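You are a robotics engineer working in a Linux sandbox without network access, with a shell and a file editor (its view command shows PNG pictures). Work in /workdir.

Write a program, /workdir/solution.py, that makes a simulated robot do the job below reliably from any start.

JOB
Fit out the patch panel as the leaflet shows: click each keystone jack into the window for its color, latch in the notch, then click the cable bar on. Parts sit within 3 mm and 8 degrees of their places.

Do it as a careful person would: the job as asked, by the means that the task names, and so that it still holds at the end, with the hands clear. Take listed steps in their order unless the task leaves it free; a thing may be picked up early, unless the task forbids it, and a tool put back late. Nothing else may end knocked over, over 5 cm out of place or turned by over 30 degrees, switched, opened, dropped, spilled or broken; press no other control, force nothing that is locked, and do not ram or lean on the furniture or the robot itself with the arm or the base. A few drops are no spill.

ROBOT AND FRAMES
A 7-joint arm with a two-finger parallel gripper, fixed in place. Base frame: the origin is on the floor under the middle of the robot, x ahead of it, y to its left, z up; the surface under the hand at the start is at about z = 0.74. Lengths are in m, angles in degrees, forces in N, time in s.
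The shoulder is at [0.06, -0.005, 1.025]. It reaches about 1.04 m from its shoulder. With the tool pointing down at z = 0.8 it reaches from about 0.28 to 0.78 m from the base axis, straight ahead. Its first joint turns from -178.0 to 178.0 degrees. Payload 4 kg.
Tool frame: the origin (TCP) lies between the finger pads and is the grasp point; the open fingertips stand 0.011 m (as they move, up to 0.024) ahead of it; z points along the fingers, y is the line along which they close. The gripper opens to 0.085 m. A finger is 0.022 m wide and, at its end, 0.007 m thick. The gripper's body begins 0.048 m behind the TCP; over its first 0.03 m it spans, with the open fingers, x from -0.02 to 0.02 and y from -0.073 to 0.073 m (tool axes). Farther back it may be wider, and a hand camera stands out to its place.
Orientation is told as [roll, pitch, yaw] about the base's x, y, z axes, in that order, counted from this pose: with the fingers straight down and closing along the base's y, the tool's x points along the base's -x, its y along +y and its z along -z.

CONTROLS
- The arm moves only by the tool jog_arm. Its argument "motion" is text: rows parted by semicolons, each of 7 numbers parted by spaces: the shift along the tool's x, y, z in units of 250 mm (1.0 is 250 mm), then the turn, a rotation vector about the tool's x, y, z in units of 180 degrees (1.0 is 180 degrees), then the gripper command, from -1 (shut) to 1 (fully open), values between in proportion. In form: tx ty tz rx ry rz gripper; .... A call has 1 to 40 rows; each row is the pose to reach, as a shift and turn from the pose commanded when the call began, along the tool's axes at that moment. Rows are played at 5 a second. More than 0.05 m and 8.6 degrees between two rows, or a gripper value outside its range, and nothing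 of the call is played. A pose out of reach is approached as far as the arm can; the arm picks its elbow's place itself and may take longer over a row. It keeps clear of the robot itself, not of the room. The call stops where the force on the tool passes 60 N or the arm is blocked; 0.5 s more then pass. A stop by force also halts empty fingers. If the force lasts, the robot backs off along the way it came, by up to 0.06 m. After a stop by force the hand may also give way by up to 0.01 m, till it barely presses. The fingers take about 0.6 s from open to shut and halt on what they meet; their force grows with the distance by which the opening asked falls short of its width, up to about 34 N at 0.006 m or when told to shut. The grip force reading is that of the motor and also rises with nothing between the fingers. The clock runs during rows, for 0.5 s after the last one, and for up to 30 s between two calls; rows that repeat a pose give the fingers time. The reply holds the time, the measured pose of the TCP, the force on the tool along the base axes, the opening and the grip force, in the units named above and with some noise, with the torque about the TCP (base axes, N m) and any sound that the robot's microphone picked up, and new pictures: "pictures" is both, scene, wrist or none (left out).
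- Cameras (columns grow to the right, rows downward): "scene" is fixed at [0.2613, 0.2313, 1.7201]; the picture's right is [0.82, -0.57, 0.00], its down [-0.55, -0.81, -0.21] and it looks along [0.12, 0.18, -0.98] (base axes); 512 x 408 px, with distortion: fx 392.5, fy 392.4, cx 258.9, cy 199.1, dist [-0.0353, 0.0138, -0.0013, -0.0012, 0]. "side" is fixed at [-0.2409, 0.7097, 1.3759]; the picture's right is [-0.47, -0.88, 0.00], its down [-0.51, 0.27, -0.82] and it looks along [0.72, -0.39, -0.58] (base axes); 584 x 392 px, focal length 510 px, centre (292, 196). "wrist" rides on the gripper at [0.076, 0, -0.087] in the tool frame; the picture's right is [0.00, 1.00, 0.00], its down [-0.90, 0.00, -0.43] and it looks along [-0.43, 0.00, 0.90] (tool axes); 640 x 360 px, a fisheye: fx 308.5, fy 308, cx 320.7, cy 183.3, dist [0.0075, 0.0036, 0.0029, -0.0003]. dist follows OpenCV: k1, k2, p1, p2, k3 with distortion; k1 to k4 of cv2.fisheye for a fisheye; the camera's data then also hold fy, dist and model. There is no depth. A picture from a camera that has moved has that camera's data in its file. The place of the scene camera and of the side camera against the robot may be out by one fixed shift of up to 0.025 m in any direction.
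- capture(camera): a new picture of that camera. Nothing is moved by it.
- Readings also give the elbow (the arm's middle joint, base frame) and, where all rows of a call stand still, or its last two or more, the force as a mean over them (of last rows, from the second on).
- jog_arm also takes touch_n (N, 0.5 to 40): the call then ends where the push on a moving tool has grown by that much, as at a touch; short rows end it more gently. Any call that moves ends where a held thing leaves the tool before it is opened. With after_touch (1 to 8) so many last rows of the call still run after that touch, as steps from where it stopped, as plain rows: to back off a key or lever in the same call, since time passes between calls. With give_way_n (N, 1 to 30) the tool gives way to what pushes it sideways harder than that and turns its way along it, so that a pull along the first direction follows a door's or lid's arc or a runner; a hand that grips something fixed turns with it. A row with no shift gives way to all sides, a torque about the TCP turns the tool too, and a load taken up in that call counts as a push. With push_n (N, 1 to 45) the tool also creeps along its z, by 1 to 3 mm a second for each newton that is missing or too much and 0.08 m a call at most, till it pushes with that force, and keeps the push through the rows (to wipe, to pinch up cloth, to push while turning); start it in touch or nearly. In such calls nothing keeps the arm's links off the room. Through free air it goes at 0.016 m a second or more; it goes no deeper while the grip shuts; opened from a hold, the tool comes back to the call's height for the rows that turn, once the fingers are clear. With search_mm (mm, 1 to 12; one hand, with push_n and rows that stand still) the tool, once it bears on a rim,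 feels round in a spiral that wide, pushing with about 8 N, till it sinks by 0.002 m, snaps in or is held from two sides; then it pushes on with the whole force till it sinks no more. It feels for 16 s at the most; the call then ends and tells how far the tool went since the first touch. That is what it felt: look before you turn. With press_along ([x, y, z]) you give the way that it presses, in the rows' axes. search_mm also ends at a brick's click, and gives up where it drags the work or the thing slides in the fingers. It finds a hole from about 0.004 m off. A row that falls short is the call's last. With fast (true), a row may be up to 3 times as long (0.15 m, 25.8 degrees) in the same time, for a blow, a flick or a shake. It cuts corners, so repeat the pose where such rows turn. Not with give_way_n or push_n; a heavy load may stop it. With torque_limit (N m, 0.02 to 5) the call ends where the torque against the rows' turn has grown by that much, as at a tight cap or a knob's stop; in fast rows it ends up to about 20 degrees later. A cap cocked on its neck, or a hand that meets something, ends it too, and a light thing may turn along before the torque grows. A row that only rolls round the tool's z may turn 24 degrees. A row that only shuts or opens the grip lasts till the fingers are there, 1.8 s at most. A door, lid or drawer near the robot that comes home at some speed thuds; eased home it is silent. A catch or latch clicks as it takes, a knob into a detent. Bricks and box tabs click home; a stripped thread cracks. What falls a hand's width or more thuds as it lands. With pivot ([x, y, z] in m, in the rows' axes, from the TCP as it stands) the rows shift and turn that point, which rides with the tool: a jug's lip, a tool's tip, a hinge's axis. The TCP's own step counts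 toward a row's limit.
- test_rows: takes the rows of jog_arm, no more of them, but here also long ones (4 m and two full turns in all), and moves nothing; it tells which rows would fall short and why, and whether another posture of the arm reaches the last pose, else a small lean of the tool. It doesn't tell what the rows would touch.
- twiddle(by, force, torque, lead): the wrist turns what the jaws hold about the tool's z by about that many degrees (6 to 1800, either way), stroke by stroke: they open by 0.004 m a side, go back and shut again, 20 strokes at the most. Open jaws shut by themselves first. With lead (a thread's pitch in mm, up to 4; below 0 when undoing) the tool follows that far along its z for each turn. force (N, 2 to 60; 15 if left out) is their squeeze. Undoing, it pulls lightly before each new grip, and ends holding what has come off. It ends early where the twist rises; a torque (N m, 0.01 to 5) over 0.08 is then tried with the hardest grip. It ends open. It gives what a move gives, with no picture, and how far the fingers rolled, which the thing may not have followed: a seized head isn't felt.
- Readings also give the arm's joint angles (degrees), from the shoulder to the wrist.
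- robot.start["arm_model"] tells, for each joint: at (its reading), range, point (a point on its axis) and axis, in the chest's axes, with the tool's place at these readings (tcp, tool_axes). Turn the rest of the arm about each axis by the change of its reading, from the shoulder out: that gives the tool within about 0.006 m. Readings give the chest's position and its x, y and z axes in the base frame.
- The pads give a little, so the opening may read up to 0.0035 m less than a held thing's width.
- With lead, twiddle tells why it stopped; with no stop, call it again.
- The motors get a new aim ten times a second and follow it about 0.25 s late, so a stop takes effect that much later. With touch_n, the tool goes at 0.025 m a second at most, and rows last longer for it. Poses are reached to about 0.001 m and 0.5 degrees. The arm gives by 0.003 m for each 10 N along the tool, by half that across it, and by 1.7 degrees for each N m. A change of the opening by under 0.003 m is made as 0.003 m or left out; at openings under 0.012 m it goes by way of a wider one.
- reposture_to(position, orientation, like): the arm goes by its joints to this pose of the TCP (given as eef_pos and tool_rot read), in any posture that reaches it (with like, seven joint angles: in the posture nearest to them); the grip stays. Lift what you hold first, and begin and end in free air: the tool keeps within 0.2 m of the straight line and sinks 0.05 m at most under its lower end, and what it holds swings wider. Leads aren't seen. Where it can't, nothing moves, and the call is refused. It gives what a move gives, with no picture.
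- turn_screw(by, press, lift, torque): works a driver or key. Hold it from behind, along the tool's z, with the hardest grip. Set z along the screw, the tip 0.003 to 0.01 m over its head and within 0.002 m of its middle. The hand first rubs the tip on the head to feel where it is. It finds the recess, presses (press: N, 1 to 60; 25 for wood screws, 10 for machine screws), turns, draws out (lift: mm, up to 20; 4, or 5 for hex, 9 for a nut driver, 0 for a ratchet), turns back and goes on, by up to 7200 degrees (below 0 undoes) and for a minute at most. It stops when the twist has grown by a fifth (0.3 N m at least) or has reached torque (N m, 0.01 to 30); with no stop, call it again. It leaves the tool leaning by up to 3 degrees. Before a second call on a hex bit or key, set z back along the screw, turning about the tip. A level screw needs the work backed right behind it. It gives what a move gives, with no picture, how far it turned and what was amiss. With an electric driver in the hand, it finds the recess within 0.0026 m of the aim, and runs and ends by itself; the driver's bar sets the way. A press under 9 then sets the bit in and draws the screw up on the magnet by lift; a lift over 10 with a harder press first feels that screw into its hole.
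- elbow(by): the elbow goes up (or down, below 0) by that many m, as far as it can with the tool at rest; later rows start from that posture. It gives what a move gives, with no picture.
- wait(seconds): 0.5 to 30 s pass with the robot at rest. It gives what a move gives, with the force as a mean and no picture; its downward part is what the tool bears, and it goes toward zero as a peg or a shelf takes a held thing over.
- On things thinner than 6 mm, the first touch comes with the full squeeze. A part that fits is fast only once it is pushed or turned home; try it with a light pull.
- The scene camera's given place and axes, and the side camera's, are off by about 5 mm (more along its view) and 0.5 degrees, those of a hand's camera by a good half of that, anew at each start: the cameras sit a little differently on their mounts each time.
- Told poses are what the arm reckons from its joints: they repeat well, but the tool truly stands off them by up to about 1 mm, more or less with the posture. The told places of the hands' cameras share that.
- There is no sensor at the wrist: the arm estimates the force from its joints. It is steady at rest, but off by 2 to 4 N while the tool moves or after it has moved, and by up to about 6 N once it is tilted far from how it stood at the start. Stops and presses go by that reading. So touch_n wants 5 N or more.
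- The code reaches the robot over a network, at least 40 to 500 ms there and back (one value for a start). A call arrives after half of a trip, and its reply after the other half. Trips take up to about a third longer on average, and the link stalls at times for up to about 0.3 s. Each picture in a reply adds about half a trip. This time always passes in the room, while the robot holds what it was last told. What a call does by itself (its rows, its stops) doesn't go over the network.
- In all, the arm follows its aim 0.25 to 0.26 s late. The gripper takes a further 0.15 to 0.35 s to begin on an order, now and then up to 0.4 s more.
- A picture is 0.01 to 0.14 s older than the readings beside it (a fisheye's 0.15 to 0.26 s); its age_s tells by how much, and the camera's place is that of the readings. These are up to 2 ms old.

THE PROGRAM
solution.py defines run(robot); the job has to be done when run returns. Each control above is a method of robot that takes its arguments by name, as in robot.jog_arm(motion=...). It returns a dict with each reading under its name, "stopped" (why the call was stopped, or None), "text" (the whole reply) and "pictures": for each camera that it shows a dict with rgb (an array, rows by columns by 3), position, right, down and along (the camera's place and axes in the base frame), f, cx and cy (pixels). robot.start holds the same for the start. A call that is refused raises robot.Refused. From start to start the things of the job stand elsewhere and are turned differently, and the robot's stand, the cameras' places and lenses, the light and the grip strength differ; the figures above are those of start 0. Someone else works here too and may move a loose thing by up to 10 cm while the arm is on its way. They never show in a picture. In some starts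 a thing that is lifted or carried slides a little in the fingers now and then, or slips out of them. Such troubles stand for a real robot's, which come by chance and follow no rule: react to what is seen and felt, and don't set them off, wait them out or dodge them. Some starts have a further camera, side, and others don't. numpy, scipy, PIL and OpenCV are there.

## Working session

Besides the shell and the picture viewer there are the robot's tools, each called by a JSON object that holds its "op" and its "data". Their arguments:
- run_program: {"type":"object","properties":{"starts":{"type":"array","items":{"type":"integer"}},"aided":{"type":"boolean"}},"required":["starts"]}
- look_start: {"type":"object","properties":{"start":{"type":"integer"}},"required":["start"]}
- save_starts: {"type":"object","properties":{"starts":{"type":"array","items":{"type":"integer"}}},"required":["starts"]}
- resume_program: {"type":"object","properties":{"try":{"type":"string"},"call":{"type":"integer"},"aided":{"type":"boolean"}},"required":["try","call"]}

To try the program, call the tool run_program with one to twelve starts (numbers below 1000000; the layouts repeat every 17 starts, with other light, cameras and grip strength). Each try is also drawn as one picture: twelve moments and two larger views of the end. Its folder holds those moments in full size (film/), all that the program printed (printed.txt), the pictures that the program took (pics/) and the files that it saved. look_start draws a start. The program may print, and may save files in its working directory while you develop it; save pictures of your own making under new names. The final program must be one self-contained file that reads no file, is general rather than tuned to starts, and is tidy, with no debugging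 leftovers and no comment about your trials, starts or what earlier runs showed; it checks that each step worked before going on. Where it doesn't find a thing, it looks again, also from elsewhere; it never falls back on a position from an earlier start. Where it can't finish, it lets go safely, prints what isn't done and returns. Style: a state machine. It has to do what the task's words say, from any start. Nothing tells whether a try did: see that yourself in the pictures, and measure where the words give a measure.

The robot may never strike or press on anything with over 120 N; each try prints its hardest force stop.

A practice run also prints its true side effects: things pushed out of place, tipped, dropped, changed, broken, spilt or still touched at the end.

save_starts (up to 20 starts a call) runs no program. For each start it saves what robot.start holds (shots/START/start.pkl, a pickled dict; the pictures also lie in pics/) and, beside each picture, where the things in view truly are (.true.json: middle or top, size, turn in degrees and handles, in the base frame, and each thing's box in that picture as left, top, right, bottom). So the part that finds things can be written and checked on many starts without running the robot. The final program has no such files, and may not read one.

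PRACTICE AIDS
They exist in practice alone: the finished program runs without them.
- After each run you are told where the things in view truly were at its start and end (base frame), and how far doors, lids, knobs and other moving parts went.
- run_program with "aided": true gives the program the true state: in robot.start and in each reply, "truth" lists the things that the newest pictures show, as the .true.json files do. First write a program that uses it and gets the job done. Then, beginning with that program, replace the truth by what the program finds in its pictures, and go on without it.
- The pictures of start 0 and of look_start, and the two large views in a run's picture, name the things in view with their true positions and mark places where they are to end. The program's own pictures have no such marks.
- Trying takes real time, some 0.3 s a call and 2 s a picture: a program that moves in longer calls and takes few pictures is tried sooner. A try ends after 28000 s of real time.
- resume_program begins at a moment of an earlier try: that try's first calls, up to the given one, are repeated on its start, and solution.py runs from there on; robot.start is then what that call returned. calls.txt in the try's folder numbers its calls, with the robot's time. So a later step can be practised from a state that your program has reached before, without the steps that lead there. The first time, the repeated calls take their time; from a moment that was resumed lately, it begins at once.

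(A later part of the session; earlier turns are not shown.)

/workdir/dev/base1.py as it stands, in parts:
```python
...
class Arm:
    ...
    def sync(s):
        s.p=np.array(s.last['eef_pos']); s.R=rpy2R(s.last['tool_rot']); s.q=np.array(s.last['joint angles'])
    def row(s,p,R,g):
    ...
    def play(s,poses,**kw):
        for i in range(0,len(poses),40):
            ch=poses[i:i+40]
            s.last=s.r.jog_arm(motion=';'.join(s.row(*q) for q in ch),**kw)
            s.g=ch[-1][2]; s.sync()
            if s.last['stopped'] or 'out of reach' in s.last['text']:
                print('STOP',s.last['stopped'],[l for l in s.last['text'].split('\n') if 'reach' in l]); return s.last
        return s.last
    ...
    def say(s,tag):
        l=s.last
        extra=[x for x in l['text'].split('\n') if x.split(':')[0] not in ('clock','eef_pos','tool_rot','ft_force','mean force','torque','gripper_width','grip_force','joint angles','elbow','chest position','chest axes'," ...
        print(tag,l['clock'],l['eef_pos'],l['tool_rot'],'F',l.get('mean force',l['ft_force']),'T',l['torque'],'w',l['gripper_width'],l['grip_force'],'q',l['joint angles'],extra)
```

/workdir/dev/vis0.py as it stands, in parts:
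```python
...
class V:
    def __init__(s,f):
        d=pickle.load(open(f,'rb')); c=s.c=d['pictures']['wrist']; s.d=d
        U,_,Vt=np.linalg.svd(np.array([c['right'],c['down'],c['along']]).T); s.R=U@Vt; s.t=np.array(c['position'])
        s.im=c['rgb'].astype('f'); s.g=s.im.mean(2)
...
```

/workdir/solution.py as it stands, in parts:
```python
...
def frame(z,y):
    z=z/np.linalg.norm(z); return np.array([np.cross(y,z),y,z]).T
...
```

View /tmp/a.png

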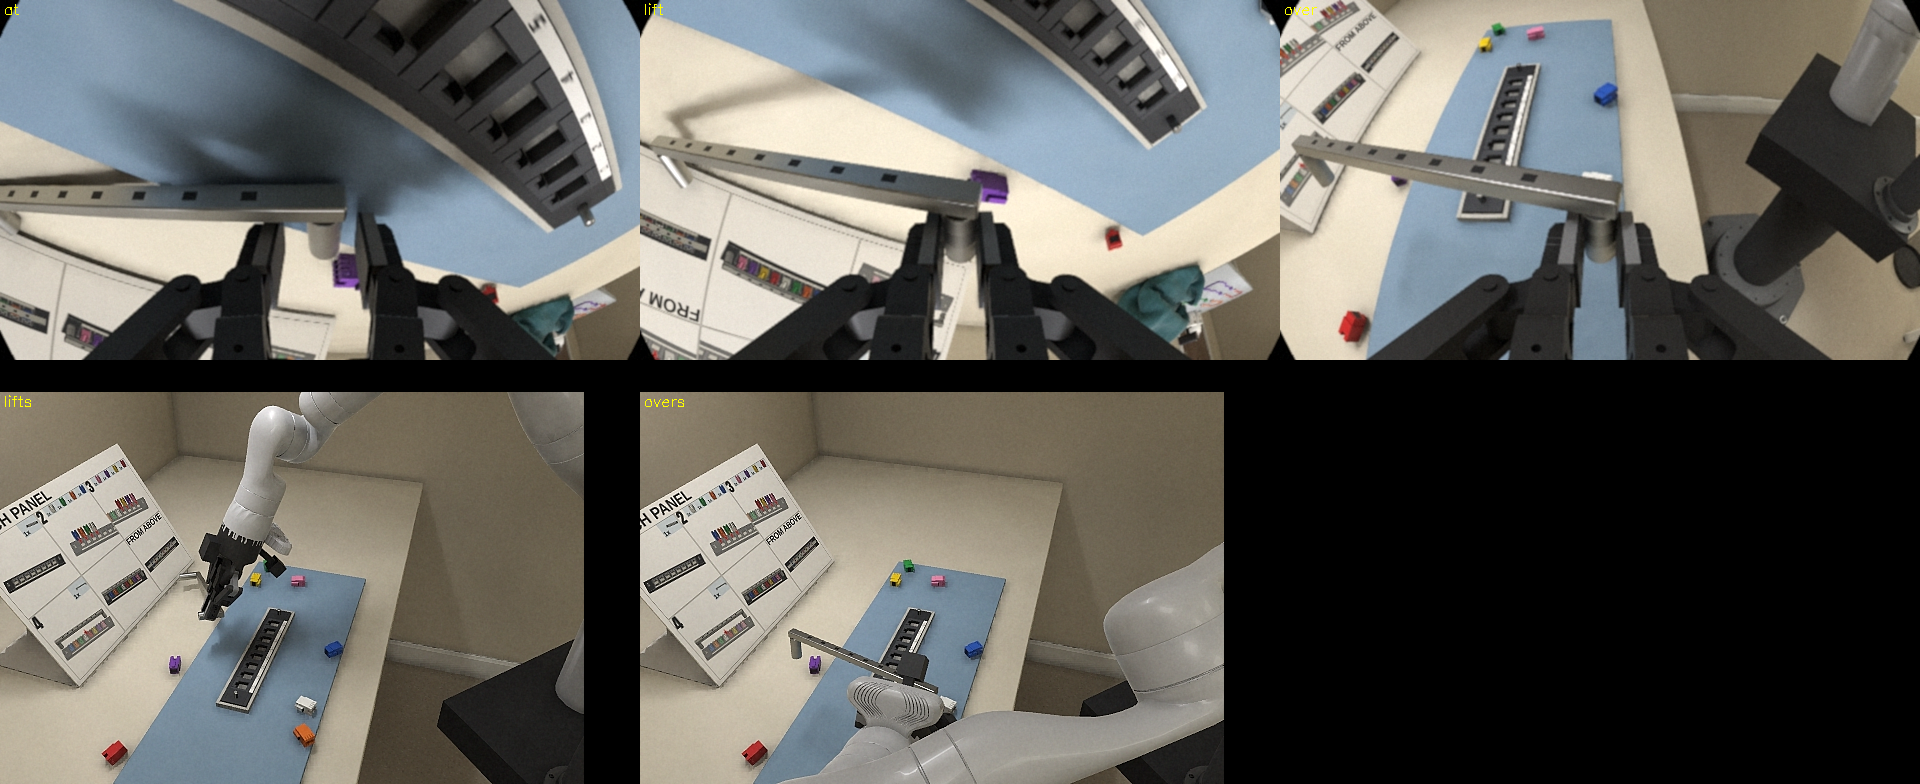

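```bash
cd /workdir; cat > dev/s1_core.py <<'EOF'
"""Fit out a keystone patch panel: click eight jacks into their windows, then the cable bar onto its pins.

Everything is found with the cameras. Loose parts lie on their sides, so each is first stood
up on a free spot of the board, gripped again from above, and then pressed home.
Lengths are in metres, poses are 4 x 4 matrices in the base frame unless noted.
"""
import functools
import itertools

import cv2
import numpy as np
from scipy.optimize import least_squares
from scipy.spatial.transform import Rotation

MM = 1e-3
EX, EY, EZ = np.eye(3)


def boxes_mm(*rows):
    """Boxes from rows (x0, x1, y0, y1, z0, z1) in mm, as an array [box, low or high, axis] in m."""
    return np.array(rows, float).reshape(-1, 3, 2).transpose(0, 2, 1) * MM


# ---------------------------------------------------------------------------------------------
# The kit
# ---------------------------------------------------------------------------------------------

# The leaflet's colours for windows 1 to 8, which is also its order of assembly.
COLOURS = ("blue", "orange", "green", "white", "red", "yellow", "purple", "pink")
BAR = "cable bar"

# Panel frame: origin in the middle of the plate's top, x from window 1 to 8, y toward the notches.
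WINDOW_X = (np.arange(8) - 3.5) * 24 * MM
PIN_X, PIN_HEIGHT = 111 * MM, 12 * MM
BOARD_TOP, TABLE_TOP = -11 * MM, -19 * MM
BOARD = boxes_mm((-300, 300, -140, 110, -19, -11))
PANEL = boxes_mm((-130.5, 130.5, -27.5, 27.5, -11, 0),
                 (-115, -107, -4, 4, 0, 12), (107, 115, -4, 4, 0, 12))
TABLE_HEIGHT = 0.74

# Jack frame: origin in the middle of the nose's face, z toward the toothed rear, y toward the latch.
JACK = boxes_mm((-7.35, 7.35, -8, 8, 0, 9), (-8.3, 8.3, -9.35, 8, 8, 23), (3, 8.3, -9.35, 8, 8, 28.4),
                (-8.3, -3, -9.35, 8, 8, 28.4), (-3.1, 3.1, 0, 11.5, 0.3, 14.2))
JACK_MIDDLE = np.array([0, -0.2, 14.5]) * MM
JACK_SEAT_DEPTH = 8 * MM

# Bar frame: origin midway between the feet, x along the rail, z from the feet to the rail.
RAIL = boxes_mm((-118, 118, -7.5, 7.5, 35, 44))[0]
LEG_RADIUS = 6.8 * MM
BAR_SHAPE = np.concatenate([RAIL[None], boxes_mm((-118, -104, -7, 7, 0, 35), (104, 118, -7, 7, 0, 35))])


# ---------------------------------------------------------------------------------------------
# Poses and shapes
# ---------------------------------------------------------------------------------------------

def pose(position=(0, 0, 0), rotation=np.eye(3)):
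    matrix = np.eye(4)
    matrix[:3, :3], matrix[:3, 3] = rotation, position
    return matrix


def turn(axis, degrees):
    return pose(rotation=cv2.Rodrigues(np.radians(degrees) * np.asarray(axis, float))[0])


def step_pose(vector):
    """The pose for a shift and a rotation vector (radians), six numbers in all."""
    return pose(vector[:3], cv2.Rodrigues(np.asarray(vector[3:6], float))[0])


def shifted(matrix, shift):
    return pose(shift) @ matrix


def inverse(matrix):
    return np.linalg.inv(matrix)


def apply(matrix, points):
    return np.asarray(points) @ matrix[:3, :3].T + matrix[:3, 3]


def unit(vectors):
    vectors = np.asarray(vectors, float)
    return vectors / np.maximum(np.linalg.norm(vectors, axis=-1, keepdims=True), 1e-12)


def rotation_vector(matrix):
    return Rotation.from_matrix(matrix[..., :3, :3]).as_rotvec()


def angle_between(a, b):
    return np.degrees(np.arccos(np.clip(np.sum(unit(a) * unit(b), axis=-1), -1, 1)))


def turn_between(a, b):
    return np.degrees(np.linalg.norm(rotation_vector(inverse(a) @ b), axis=-1))


def aligning(a, b):
    """The shortest rotation that takes direction a to direction b."""
    return turn(unit(np.cross(a, b)), angle_between(a, b))


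def wrap(degrees):
    return (degrees + 180) % 360 - 180


def surface_points(boxes, spacing):
    """Points on the faces of boxes, about that far apart, corners included."""
    points = []
    for low, high in boxes:
        lines = [np.linspace(a, b, int(np.ceil((b - a) / spacing)) + 1) for a, b in zip(low, high)]
        grid = np.stack(np.meshgrid(*lines), -1).reshape(-1, 3)
        points.append(grid[((grid == low) | (grid == high)).any(1)])
    return np.concatenate(points)


def box_distance(boxes, points):
    """Signed distance from each point to the nearest of the boxes."""
    gap = np.abs(points[:, None] - boxes.mean(1)) - (boxes[:, 1] - boxes[:, 0]) / 2
    return (np.linalg.norm(np.maximum(gap, 0), axis=2) + np.minimum(gap.max(2), 0)).min(1)


def ray_miss(boxes, origins, rays):
    """How far rays pass outside the outline of boxes (negative where they hit them)."""
    d = [np.ascontiguousarray(rays[..., i], np.float32) for i in range(3)]
    o = [np.ascontiguousarray(origins[..., i], np.float32) for i in range(3)]
    planes = []
    for j, k in ((0, 1), (1, 2), (2, 0)):
        length = np.hypot(d[j], d[k]) + 1e-9
        a, b = d[j] / length, d[k] / length
        planes.append((j, k, a, b, np.abs(a), np.abs(b), a * o[k] - b * o[j]))
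    nearest = np.inf
    for low, high in boxes.astype(np.float32):
        mid, half = (low + high) / 2, (high - low) / 2
        gaps = [np.abs(a * mid[k] - b * mid[j] - offset) - size_a * half[k] - size_b * half[j]
                for j, k, a, b, size_a, size_b, offset in planes]
        nearest = np.minimum(nearest, np.maximum(np.maximum(gaps[0], gaps[1]), gaps[2]))
    return nearest


# ---------------------------------------------------------------------------------------------
# The hand and the arm
# ---------------------------------------------------------------------------------------------

TOOL_DOWN = np.diag([-1.0, 1, -1, 1])
FULL_OPENING = 85 * MM
TIP = 24 * MM
UPPER_ARM, FOREARM, WRIST_TO_TCP = 0.421, 0.314, 0.3095
SHOULDER = np.array([0.06, 0, 1.025])
HAND_BODY = boxes_mm((-15, 15, -43, 43, -105, -50), (-38, 38, -38, 38, -340, -105),
                     (-57, -31, -16, 16, -122, -85), (64, 100, -14, 14, -117, -85),
                     (35, 70, -6, 6, -130, -100), (35, 80, -49, 49, -172, -140))


@functools.lru_cache(maxsize=None)
def finger_boxes(opening_mm):
    """Pads (the first two boxes) and links of both fingers in the tool frame."""
    h = opening_mm / 2
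    tip = np.sqrt(57.5 ** 2 - (h - 5.7) ** 2) - 33.3
    rows = [(-11, 11, h, h + 7, tip - 38, tip), (-8, 8, h + 7, h + 13, tip - 38, tip - 5),
            (-14, 14, h + 1, h + 17, tip - 58, tip - 37), (-7, 7, h + 15, h + 31, tip - 58, tip - 41)]
    for share in (0.15, 0.4, 0.65, 0.9):
        y, z = (h + 7.5) * (1 - share) + 13 * share, (tip - 50) * (1 - share) - 84 * share
        rows.append((-20, 20, y - 7, y + 7, z - 9, z + 9))
        y, z = (h + 24) * (1 - share) + (56 + h / 4) * share, (tip - 50) * (1 - share) + (tip - 98) * share
        rows.append((-7, 7, y - 9, y + 9, z - 9, z + 9))
    return boxes_mm(*[box for x0, x1, y0, y1, z0, z1 in rows
                      for box in ((x0, x1, y0, y1, z0, z1), (x0, x1, -y1, -y0, z0, z1))])


def hand_boxes(opening):
    return np.concatenate([finger_boxes(round(opening / MM)), HAND_BODY])


def posture(tools):
    """Wrist distance from the shoulder, wrist bend (in and across the arm's plane) and last joint angle."""
    x_axis, z_axis = tools[..., :3, 0], tools[..., :3, 2]
    to_wrist = tools[..., :3, 3] - WRIST_TO_TCP * z_axis - SHOULDER
    span = np.linalg.norm(to_wrist, axis=-1)
    along = unit(to_wrist)
    side = unit(np.cross(EZ, along))
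    dip = np.arccos(np.clip((FOREARM ** 2 + span ** 2 - UPPER_ARM ** 2) / (2 * FOREARM * span), -1, 1))
    forearm = along * np.cos(dip)[..., None] - np.cross(along, side) * np.sin(dip)[..., None]
    inward = np.cross(side, forearm)
    bend = np.degrees(np.arctan2(np.sum(z_axis * inward, -1), np.sum(z_axis * forearm, -1)))
    across = np.degrees(np.arcsin(np.sum(z_axis * side, -1).clip(-1, 1)))
    hinge = unit(np.cross(forearm, z_axis) * np.where(bend < 0, -1, 1)[..., None] + 0.2 * side)
    roll = np.degrees(np.arctan2(np.sum(x_axis * hinge, -1), np.sum(x_axis * np.cross(hinge, z_axis), -1)))
    return span, bend, across, wrap(roll + 180)


def strain(tools):
    """How awkward tool poses are for the arm: about 0 when easy, over 1 near the end of a joint."""
    span, bend, across, roll = posture(tools)
    total = np.degrees(np.arccos(np.cos(np.radians(bend)) * np.cos(np.radians(across))))

    def ramp(value, easy, hard):
        return np.maximum((value - easy) / (hard - easy), 0) ** 2

    return (ramp(span, 0.62, 0.722) + ramp(span, 0.36, 0.262) + ramp(total, 80, 112)
            + ramp(np.abs(roll), 90, 160) + np.minimum(ramp(bend, 25, -10), 1) * (0.3 + ramp(np.abs(across), 0, 35)))


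def swing_and_twist(tool):
    """The tool's lean from straight down as a rotation vector, and its yaw before leaning (degrees)."""
    lean = aligning(EZ, -tool[:3, 2])
    upright = inverse(lean) @ tool @ TOOL_DOWN
    return rotation_vector(lean), np.degrees(np.arctan2(upright[1, 0], upright[0, 0]))


def azimuth(point):
    return np.degrees(np.arctan2(point[1] - SHOULDER[1], point[0] - SHOULDER[0]))


def straight(start, end, step=0.02, degrees=6.0):
    """Poses on the direct way from start to end, end included."""
    shift, spin = end[:3, 3] - start[:3, 3], rotation_vector(inverse(start) @ end)
    count = int(max(1, np.ceil(np.linalg.norm(shift) / step), np.ceil(np.degrees(np.linalg.norm(spin)) / degrees)))
    return [shifted(start, shift * s) @ step_pose(np.r_[0, 0, 0, spin * s]) for s in np.arange(1, count + 1) / count]


def sweep(start, end, last_joint=None, step=0.035, degrees=7.0):
    """Poses from start to end that turn the hand the way round which the last joint allows."""
    lean_0, twist_0 = swing_and_twist(start)
    lean_1, twist_1 = swing_and_twist(end)
    bearing_0, bearing_1 = azimuth(start[:3, 3]), azimuth(end[:3, 3])
    roll_0 = posture(start)[3] if last_joint is None else last_joint
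    roll_1 = posture(end)[3]
    spin = (roll_1 + wrap(180 + twist_1 - bearing_1 - roll_1) + bearing_1
            - roll_0 - wrap(180 + twist_0 - bearing_0 - roll_0) - bearing_0)
    shift = end[:3, 3] - start[:3, 3]
    angle = np.hypot(spin, np.degrees(np.linalg.norm(lean_1 - lean_0)))
    count = int(np.ceil(1.15 * max(np.linalg.norm(shift) / step, angle / degrees))) + 1
    shares = np.arange(1, count + 1) / count
    shares -= 0.15 * np.sin(2 * np.pi * shares) / (2 * np.pi)
    return [step_pose(np.r_[start[:3, 3] + shift * s, lean_0 + (lean_1 - lean_0) * s])
            @ turn(EZ, twist_0 + spin * s) @ TOOL_DOWN for s in shares]


class Arm:
    """Plays tool poses on the robot and keeps its latest readings."""

    def __init__(self, robot):
        self.robot = robot
        self.read(robot.start)
        self.aim = self.tool
        self.asked_opening = FULL_OPENING
        self.sounds = []

    def read(self, reply):
        rotation = Rotation.from_euler("xyz", reply["tool_rot"], degrees=True).as_matrix()
        self.tool = pose(reply["eef_pos"], rotation) @ TOOL_DOWN
        self.joints = np.array(reply["joint angles"])
        self.opening = reply["gripper_width"]
        self.force = np.array(reply.get("mean force", reply["ft_force"]))
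        self.stopped = reply["stopped"] or ("out of reach" if "out of reach" in reply["text"] else None)

    def rows(self, poses):
        grip = self.asked_opening / FULL_OPENING * 2 - 1
        steps = inverse(self.aim) @ np.array(poses)
        table = np.column_stack([steps[:, :3, 3] / 0.25, rotation_vector(steps) / np.pi, np.full(len(steps), grip)])
        return ";".join(" ".join(f"{value:.6f}" for value in row) for row in table)

    def play(self, poses, **options):
        """Go through the poses; False where the robot stopped short."""
        for first in range(0, len(poses), 40):
            part = poses[first:first + 40]
            reply = self.robot.jog_arm(motion=self.rows(part), **options)
            self.read(reply)
            self.sounds += [line for line in reply["text"].splitlines() if line.startswith("heard")]
            if self.stopped:
                self.aim = self.aim_after_stop(part)
                return False
            self.aim = part[-1]
        return True

    def aim_after_stop(self, poses):
        """The pose that the robot is left commanded to: on the rows' line after a touch, else the measured one."""
        line = poses[-1][:3, 3] - self.aim[:3, 3]
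        if "row's line" not in self.stopped or turn_between(self.aim, poses[-1]) > 0.5:
            return self.tool
        return shifted(self.aim, unit(line) * (unit(line) @ (self.tool[:3, 3] - self.aim[:3, 3])))

    def move(self, goal, step=0.02, **options):
        return self.play(straight(self.aim, goal, step) + [goal], **options)

    def nudge(self, shift, step=0.02, **options):
        return self.move(shifted(self.aim, shift), step, **options)

    def grip(self, opening):
        self.asked_opening = opening
        self.play([self.aim] * 4)

    def resync(self):
        """In free air, draw the record of the commanded pose toward the measured one."""
        error = inverse(self.aim) @ self.tool
        share = 1.0 if np.linalg.norm(error[:3, 3]) > 3 * MM else 0.25
        self.aim = self.aim @ step_pose(share * np.r_[error[:3, 3], rotation_vector(error)])

    def can_play(self, poses):
        """Ask the robot whether its joints allow this way."""
        picked = [poses[i] for i in np.unique(np.linspace(0, len(poses) - 1, 40).round().astype(int))]
        try:
            return "short by" not in self.robot.test_rows(motion=self.rows(picked))["text"]
        except self.robot.Refused:
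            return True


# ---------------------------------------------------------------------------------------------
# Pictures
# ---------------------------------------------------------------------------------------------

@functools.lru_cache(maxsize=None)
def fisheye_rays(height, width, fx, fy, cx, cy, dist):
    x, y = np.meshgrid((np.arange(width) - cx) / fx, (np.arange(height) - cy) / fy)
    radius = np.hypot(x, y) + 1e-9
    angle = radius
    for _ in range(8):
        angle = radius / np.polyval([*dist[::-1], 1], angle ** 2)
    return np.stack([x / radius * np.sin(angle), y / radius * np.sin(angle), np.cos(angle)], -1)


class View:
    """A picture with its camera. `mount` corrects the told place of the camera, in its own axes."""

    def __init__(self, picture, mount=np.eye(4), tool=None, opening=None):
        axes = np.column_stack([picture["right"], picture["down"], picture["along"]])
        self.told = pose(picture["position"], Rotation.from_matrix(axes).as_matrix())
        self.mount, self.tool, self.opening = mount, tool, opening
        self.rgb = picture["rgb"].astype(np.float32)
        self.focal = np.array([picture["f"], picture.get("fy", picture["f"])])
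        self.centre = np.array([picture["cx"], picture["cy"]])
        self.dist = tuple(picture.get("dist", (0, 0, 0, 0, 0)))
        self.fisheye = picture.get("model") == "fisheye"

    @property
    def camera(self):
        return self.told @ self.mount

    @property
    def own_rays(self):
        return fisheye_rays(*self.rgb.shape[:2], *self.focal, *self.centre, self.dist)

    @functools.cached_property
    def clear(self):
        """1 where a pixel shows the scene, 0 where it shows the fingers or the lens's rim."""
        if self.tool is None:
            return np.ones(self.rgb.shape[:2], np.float32)
        camera = inverse(self.tool) @ self.camera
        rays = self.own_rays[::2, ::2]
        miss = ray_miss(hand_boxes(self.opening)[:-5], camera[:3, 3], rays @ camera[:3, :3].T)
        clear = ((miss > 2 * MM) & (rays[..., 2] > 0.47)).astype(np.float32)
        return cv2.resize(clear, self.rgb.shape[1::-1], interpolation=cv2.INTER_NEAREST)

    def project(self, points, camera=None):
        camera = self.camera if camera is None else camera
        local = (np.asarray(points) - camera[:3, 3]) @ camera[:3, :3]
        if self.fisheye:
            radius = np.hypot(local[..., 0], local[..., 1]) + 1e-12
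            angle = np.arctan2(radius, local[..., 2])
            flat = local[..., :2] * (angle * np.polyval([*self.dist[::-1], 1], angle ** 2) / radius)[..., None]
        else:
            flat = (local[..., :2] / np.maximum(local[..., 2:], 1e-3)).clip(-1.5, 1.5)
            flat = flat * np.polyval([self.dist[1], self.dist[0], 1], np.sum(flat ** 2, -1, keepdims=True))
        return flat * self.focal + self.centre

    def sees(self, points):
        return sample(self.clear, self.project(points), outside=0) > 0.99


def sample(image, pixels, outside=None):
    """The image's values at pixel positions of any array shape."""
    grid = np.asarray(pixels, np.float32)
    grid = grid if grid.ndim == 3 else grid.reshape(1, -1, 2)
    border = cv2.BORDER_REPLICATE if outside is None else cv2.BORDER_CONSTANT
    values = cv2.remap(image, grid, None, cv2.INTER_LINEAR, borderMode=border)
    return values.reshape(np.shape(pixels)[:-1] + image.shape[2:])


def blur(image, sigma):
    return cv2.GaussianBlur(np.asarray(image, np.float32), (0, 0), sigma)


def chroma(rgb):
    """Colour without brightness: the logarithms of red over green and of blue over green."""
    log = np.log(np.asarray(rgb) + 6.0)
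    return np.stack([log[..., 0] - log[..., 1], log[..., 2] - log[..., 1]], -1)


class Map:
    """A level grid of points in some frame, onto which pictures are laid out as seen from above."""

    def __init__(self, frame, x_range, y_range, z, cell):
        self.frame, self.cell = frame, cell
        x, y = np.meshgrid(np.arange(*x_range, cell), np.arange(*y_range, cell))
        self.local = np.stack([x, y, np.full_like(x, z)], -1)
        self.points = apply(frame, self.local)

    def lay_out(self, view):
        pixels = view.project(self.points)
        return sample(view.rgb, pixels), sample(view.clear, pixels, outside=0) > 0.99

    def match(self, layers, stencil, reach, angles):
        """The best place for each angle of a stencil(x, y) -> one weight per layer, as (score, pose), best first."""
        count = int(reach / self.cell)
        x, y = np.meshgrid(*[np.arange(-count, count + 1) * self.cell] * 2)
        found = []
        for angle in angles:
            c, s = np.cos(np.radians(angle)), np.sin(np.radians(angle))
            weights = stencil(c * x + s * y, c * y - s * x)
            score = sum(cv2.filter2D(np.float32(layer), -1, np.float32(weight), borderType=cv2.BORDER_CONSTANT)
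                        for layer, weight in zip(layers, weights))
            best = np.unravel_index(score.argmax(), score.shape)
            found.append((float(score[best]), self.frame @ pose(self.local[best]) @ turn(EZ, angle)))
        return sorted(found, key=lambda item: -item[0])


def patch(inside):
    """Weights that average over a part of a stencil."""
    return inside / inside.sum()


def rectangle(x, y, half_x, half_y):
    return (np.abs(x) < half_x) & (np.abs(y) < half_y)
EOF
cat > dev/s2_panel.py <<'EOF'


# ---------------------------------------------------------------------------------------------
# Finding the board and the panel
# ---------------------------------------------------------------------------------------------

def facing_robot(panel):
    """The panel's pose or its half turn, whichever has the notches away from the robot."""
    return panel if panel[:3, 1] @ (panel[:3, 3] - SHOULDER) > 0 else panel @ turn(EZ, 180)


def find_board(view):
    """A rough pose of the panel from the blue board in a picture of the room, or None."""
    grid = Map(np.eye(4), (-0.9, 1.1), (-1.0, 1.0), TABLE_HEIGHT + 0.008, 0.008)
    rgb, seen = grid.lay_out(view)
    seen &= np.linalg.norm(grid.local[..., :2], axis=-1) < 1.0
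    if not seen.any():
        return None
    colour = chroma(blur(rgb, 0.8))
    colour -= np.median(colour[seen], axis=0)
    blue = seen & (colour[..., 1] - colour[..., 0] > 0.25) & (colour[..., 1] > 0.12)

    def stencil(x, y):
        board = rectangle(x, y, 0.3, 0.125)
        return [patch(board & ~rectangle(x, y, 0.13, 0.04)) - patch(rectangle(x, y, 0.34, 0.165) & ~board)]

    score, board = grid.match([blue], stencil, 0.38, range(0, 180, 3))[0]
    return facing_robot(board) @ pose((0, -BOARD[0, :, 1].mean(), -BOARD_TOP)) if score > 0.3 else None


def find_panel(view, rough):
    """The panel's pose to a few mm from a picture that shows all of it, or None."""
    grid = Map(rough, (-0.3, 0.3), (-0.2, 0.2), 0, 1.5 * MM)
    rgb, seen = grid.lay_out(view)
    light = np.log(rgb.mean(-1) + 6)
    light = (light - np.median(light[seen])) * seen

    def stencil(x, y):
        plate = rectangle(x, y, 0.125, 0.022)
        label = rectangle(x, y + 0.019, 0.096, 0.003)
        windows = rectangle((x % 0.024) - 0.012, y, 0.007, 0.008) & (np.abs(x) < 0.096)
        rim = rectangle(x, y, 0.1305, 0.0275) & ~plate
        return [0.5 * patch(rim) + 0.3 * patch(label) + 0.2 * patch(windows) - patch(plate & ~label & ~windows)]

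    angles = np.arange(-16, 16.1, 1.0)
    score, panel = grid.match([light], stencil, 0.135, np.r_[angles, angles + 180])[0]
    return panel if score > 0.3 else None


def panel_edges(eye):
    """Points on the panel's sharp edges as seen from `eye`, with their direction and their brighter side."""
    edges = []

    def add(start, end, bright, count):
        for share in np.linspace(0, 1, count):
            edges.append([np.add(start, np.subtract(end, start) * share) * MM, unit(np.subtract(end, start)), bright])

    def rim(outward, half):
        return (half + 0.2, -2) if eye @ outward > half * MM else (half, 0)

    y, z = rim(EY, 22.3)
    add((-120, y, z), (120, y, z), EY, 60)
    add((-93, -15.8, 0.1), (93, -15.8, 0.1), -EY, 50)
    for sign in (-1, 1):
        y, z = rim(-EY, 22.3)
        add((sign * 99, -y, z), (sign * 122, -y, z), -EY, 10)
        x, z = rim(sign * EX, 125.2)
        add((sign * x, -19, z), (sign * x, 19, z), sign * EX, 20)
        add((sign * 96, -20, 0.1), (sign * 96, -17.5, 0.1), -sign * EX, 5)
    for middle in WINDOW_X / MM:
        sign = np.sign(eye[0] / MM - middle)
        if abs(eye[0] / MM - middle) > 25:
            add((middle + sign * 7.9, -5, -0.3), (middle + sign * 7.9, 5, -0.3), -sign * EX, 4)
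    return np.array(edges).transpose(1, 0, 2)


def edge_normals(view, points, directions):
    pixels = view.project(points)
    along = unit(view.project(points + directions * MM) - pixels)
    return pixels, along[:, ::-1] * (-1, 1)


def edge_profile(image, pixels, normals, reach):
    """Offsets (px) along the normals, and the change of the image across each of them."""
    offsets = np.arange(-reach - 1, reach + 1.01, 0.5)
    values = sample(image, pixels[:, None] + normals[:, None] * offsets[:, None])
    return offsets[2:-2], values[:, 4:] - values[:, :-4]


def peak(offsets, strength):
    """Offset and height of each row's highest value; the height is 0 where that lies at the row's end."""
    rows, best = np.arange(len(strength)), strength.argmax(1)
    inner = best.clip(1, len(offsets) - 2)
    before, top, after = (strength[rows, inner + k] for k in (-1, 0, 1))
    fine = 0.5 * (before - after) / np.minimum(before - 2 * top + after, -1e-6)
    return offsets[inner] + 0.5 * fine.clip(-1, 1), top * (inner == best)


def fit_panel(views, panel, free_mount=False, hidden=None, reaches=(6, 4, 2.5, 2)):
    """Fit the panel's pose, and on request the hand camera's mount, to its edges in the views.

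    Returns the pose, the mount and the share of the edge points in view that agree with them.
    `hidden` tells for a view and points which of them are covered by parts.
    """
    mount = views[0].mount
    spread = np.r_[4 * MM, 4 * MM, 4 * MM if free_mount else 1 * MM, 0.03, [3 * MM] * 3, [0.006] * 3]
    x = np.zeros(10 if free_mount else 4)

    def unpack(x):
        value = x * spread[:len(x)]
        return panel @ step_pose(np.r_[value[:3], 0, 0, value[3]]), step_pose(value[4:]) if free_mount else mount

    def residuals(x):
        moved, eye = unpack(x)
        return np.concatenate([np.sum((view.project(apply(moved, points), view.told @ eye) - targets) * normals, 1)
                               for view, points, normals, targets in matches] + [x])

    for reach in reaches:
        moved, eye = unpack(x)
        matches, in_view = [], 0
        for view in views:
            view.mount = eye
            points, directions, bright = panel_edges(apply(inverse(moved), view.camera[:3, 3]))
            world = apply(moved, points)
            pixels, normals = edge_normals(view, world, directions @ moved[:3, :3].T)
            normals *= np.sign(np.sum((view.project(apply(moved, points + bright * MM)) - pixels) * normals, 1))[:, None]
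            offset, height = peak(*edge_profile(view.rgb.mean(-1), pixels, normals, reach))
            seen = view.sees(world) & (~hidden(view, world) if hidden else True)
            good = seen & (height > 10)
            in_view += seen.sum()
            matches.append((view, points[good], normals[good], (pixels + normals * offset[:, None])[good]))
        x = least_squares(residuals, x, loss="soft_l1", f_scale=0.4, max_nfev=12).x
    return *unpack(x), np.sum(np.abs(residuals(x)[:-len(x)]) < 1.0) / max(in_view, 30)
EOF
cat > /tmp/t.py <<'EOF'
exec(open('dev/s1_core.py').read());exec(open('dev/s2_panel.py').read())
import pickle,json,time,re
for i in range(17):
    s=pickle.load(open(f'shots/{i}/start.pkl','rb'))
    T={}
    for c in ['scene','side','wrist']:
        for t in json.load(open(f'shots/{i}/pics/000_{c}.true.json'))['things']: T[t['name']]=t
    p=T.get('patch panel',dict(centre=[.255,.438,.759],yaw=-45))
    o=[]
    for c in('scene','side'):
        t0=time.time();b=find_board(View(s['pictures'][c]))
        o.append(None if b is None else (np.round((b[:3,3]-p['centre'])*1e3).tolist(),round(np.degrees(np.arctan2(b[1,0],b[0,0]))-p['yaw'])))
    print(i,o,round(time.time()-t0,2))
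vs=[]
for k in range(12):
    d=pickle.load(open('runs/004_start0/p%02d.pkl'%k,'rb'));a=d['arm']
    tool=pose(a['eef_pos'],Rotation.from_euler('xyz',a['tool_rot'],degrees=True).as_matrix())@TOOL_DOWN
    vs.append(View(d['pictures']['wrist'],tool=tool,opening=a['gripper_width']));print(np.round(posture(tool),2),a['joint angles'],strain(tool).round(2))
P=pose([.396,.438,.759])@turn(EZ,-45)
for sub in(range(12),(0,4,8,10),(1,3,5,7,9,11),(2,4,6,8,10)):
    p,m,q=fit_panel([vs[k] for k in sub],P,True);print((p[:3,3]*1e3).round(2),(m[:3,3]*1e3).round(2),np.degrees(rotation_vector(m)).round(2),q)
v=vs[0];cv2.imwrite('/tmp/a.png',(v.rgb*(.5+.5*v.clear[...,None])+80*(1-v.clear[...,None]))[:,:,::-1])
EOF
python3 /tmp/t.py
```

```text
0 [([-21.0, 5.0, 0.0], 0), ([-13.0, 5.0, 0.0], 0)] 0.15
1 [([7.0, -2.0, 0.0], 0), ([7.0, -2.0, 0.0], 0)] 0.15
2 [([-20.0, 5.0, 0.0], 0), ([-12.0, -11.0, 0.0], 0)] 0.15
3 [([-8.0, 21.0, 0.0], 0), ([16.0, 5.0, 0.0], 0)] 0.15
4 [([6.0, 8.0, 0.0], 0), ([14.0, 8.0, 0.0], 0)] 0.15
5 [([-14.0, -3.0, 0.0], 0), ([-6.0, -3.0, 0.0], 0)] 0.15
6 [([5.0, 3.0, 0.0], 0), ([13.0, 3.0, 0.0], 0)] 0.15
7 [([-1.0, 4.0, 0.0], 0), ([-9.0, -12.0, 0.0], 0)] 0.15
8 [([13.0, -13.0, 0.0], 0), ([5.0, -13.0, 0.0], 0)] 0.15
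9 [([-8.0, 21.0, 0.0], 0), ([-0.0, 21.0, 0.0], 0)] 0.15
10 [([-3.0, 19.0, 0.0], 0), ([-3.0, 11.0, 0.0], 0)] 0.15
11 [([11.0, -19.0, 0.0], 0), ([3.0, -11.0, 0.0], 0)] 0.15
12 [([-14.0, -10.0, 0.0], 0), ([-14.0, -18.0, 0.0], 0)] 0.15
13 [([6.0, -0.0, 0.0], 0), ([6.0, -8.0, 0.0], 0)] 0.15
14 [([5.0, -5.0, 0.0], 0), ([-11.0, -5.0, 0.0], 0)] 0.15
15 [([1.0, 10.0, 0.0], 0), ([1.0, 18.0, 0.0], 0)] 0.15
16 [([-9.0, -4.0, 0.0], 0), ([-17.0, -4.0, 0.0], 0)] 0.15
[  0.56  53.14   0.19 -82.91] [40.4, 47.5, -21.1, 80.8, 18.7, 55.0, 69.0] 0.0
[   0.57   57.63   23.83 -119.99] [10.2, 57.4, -36.5, 77.5, 6.8, 56.8, 97.8] 0.18
[  0.57  52.47  -0.12 -76.02] [47.9, 50.1, -19.5, 78.6, 18.5, 54.4, 62.8] 0.0
[ 0.56 53.91  0.16  7.12] [54.0, 45.2, 3.2, 81.3, -3.0, 54.0, -4.9] 0.0
[ 0.39 -0.55 -0.26 -1.11] [45.5, 37.0, 0.3, 118.3, -1.5, -0.4, 1.5] 0.16
[ 0.69 94.23  4.16 11.43] [57.8, 66.2, 4.0, 39.2, -7.4, 94.5, -10.0] 0.71
[ 0.56 52.79  0.14 97.78] [66.6, 46.7, 25.0, 82.2, -22.2, 55.6, -81.0] 0.01
[  0.63  72.22 -21.56 128.11] [90.8, 63.2, 37.9, 62.6, -10.9, 71.6, -108.7] 0.31
[ 0.57 57.69 24.17 62.63] [37.1, 49.9, 10.9, 79.4, -36.4, 64.2, -54.3] 0.0
[  0.57  52.07   0.18 156.73] [67.4, 52.2, 39.1, 81.4, -35.6, 59.2, -130.9] 0.91
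[  0.7   93.16  -3.37 171.3 ] [71.4, 71.1, 39.6, 38.9, -30.2, 96.4, -157.6] 2.08
[  0.41   7.95  10.07 130.39] [52.9, 35.3, 10.2, 113.9, -64.5, 17.7, -95.4] 0.42
[396.99 437.05 758.58] [ 1.03  0.27 -2.5 ] [-0.31 -0.16  0.1 ] 0.8820464234959735
[397.1  436.99 758.13] [ 1.22 -0.37 -2.15] [-0.35 -0.21 -0.27] 0.8914728682170543
[396.91 437.   758.68] [ 1.05  0.65 -2.66] [-0.24 -0.16  0.04] 0.9024630541871921
[397.05 437.25 758.18] [ 1.1  -0.32 -1.85] [-0.4  -0.24 -0.12] 0.9029126213592233[ WARN:0@6.310] global loadsave.cpp:1063 imwrite_ Unsupported depth image for selected encoder is fallbacked to CV_8U.
```

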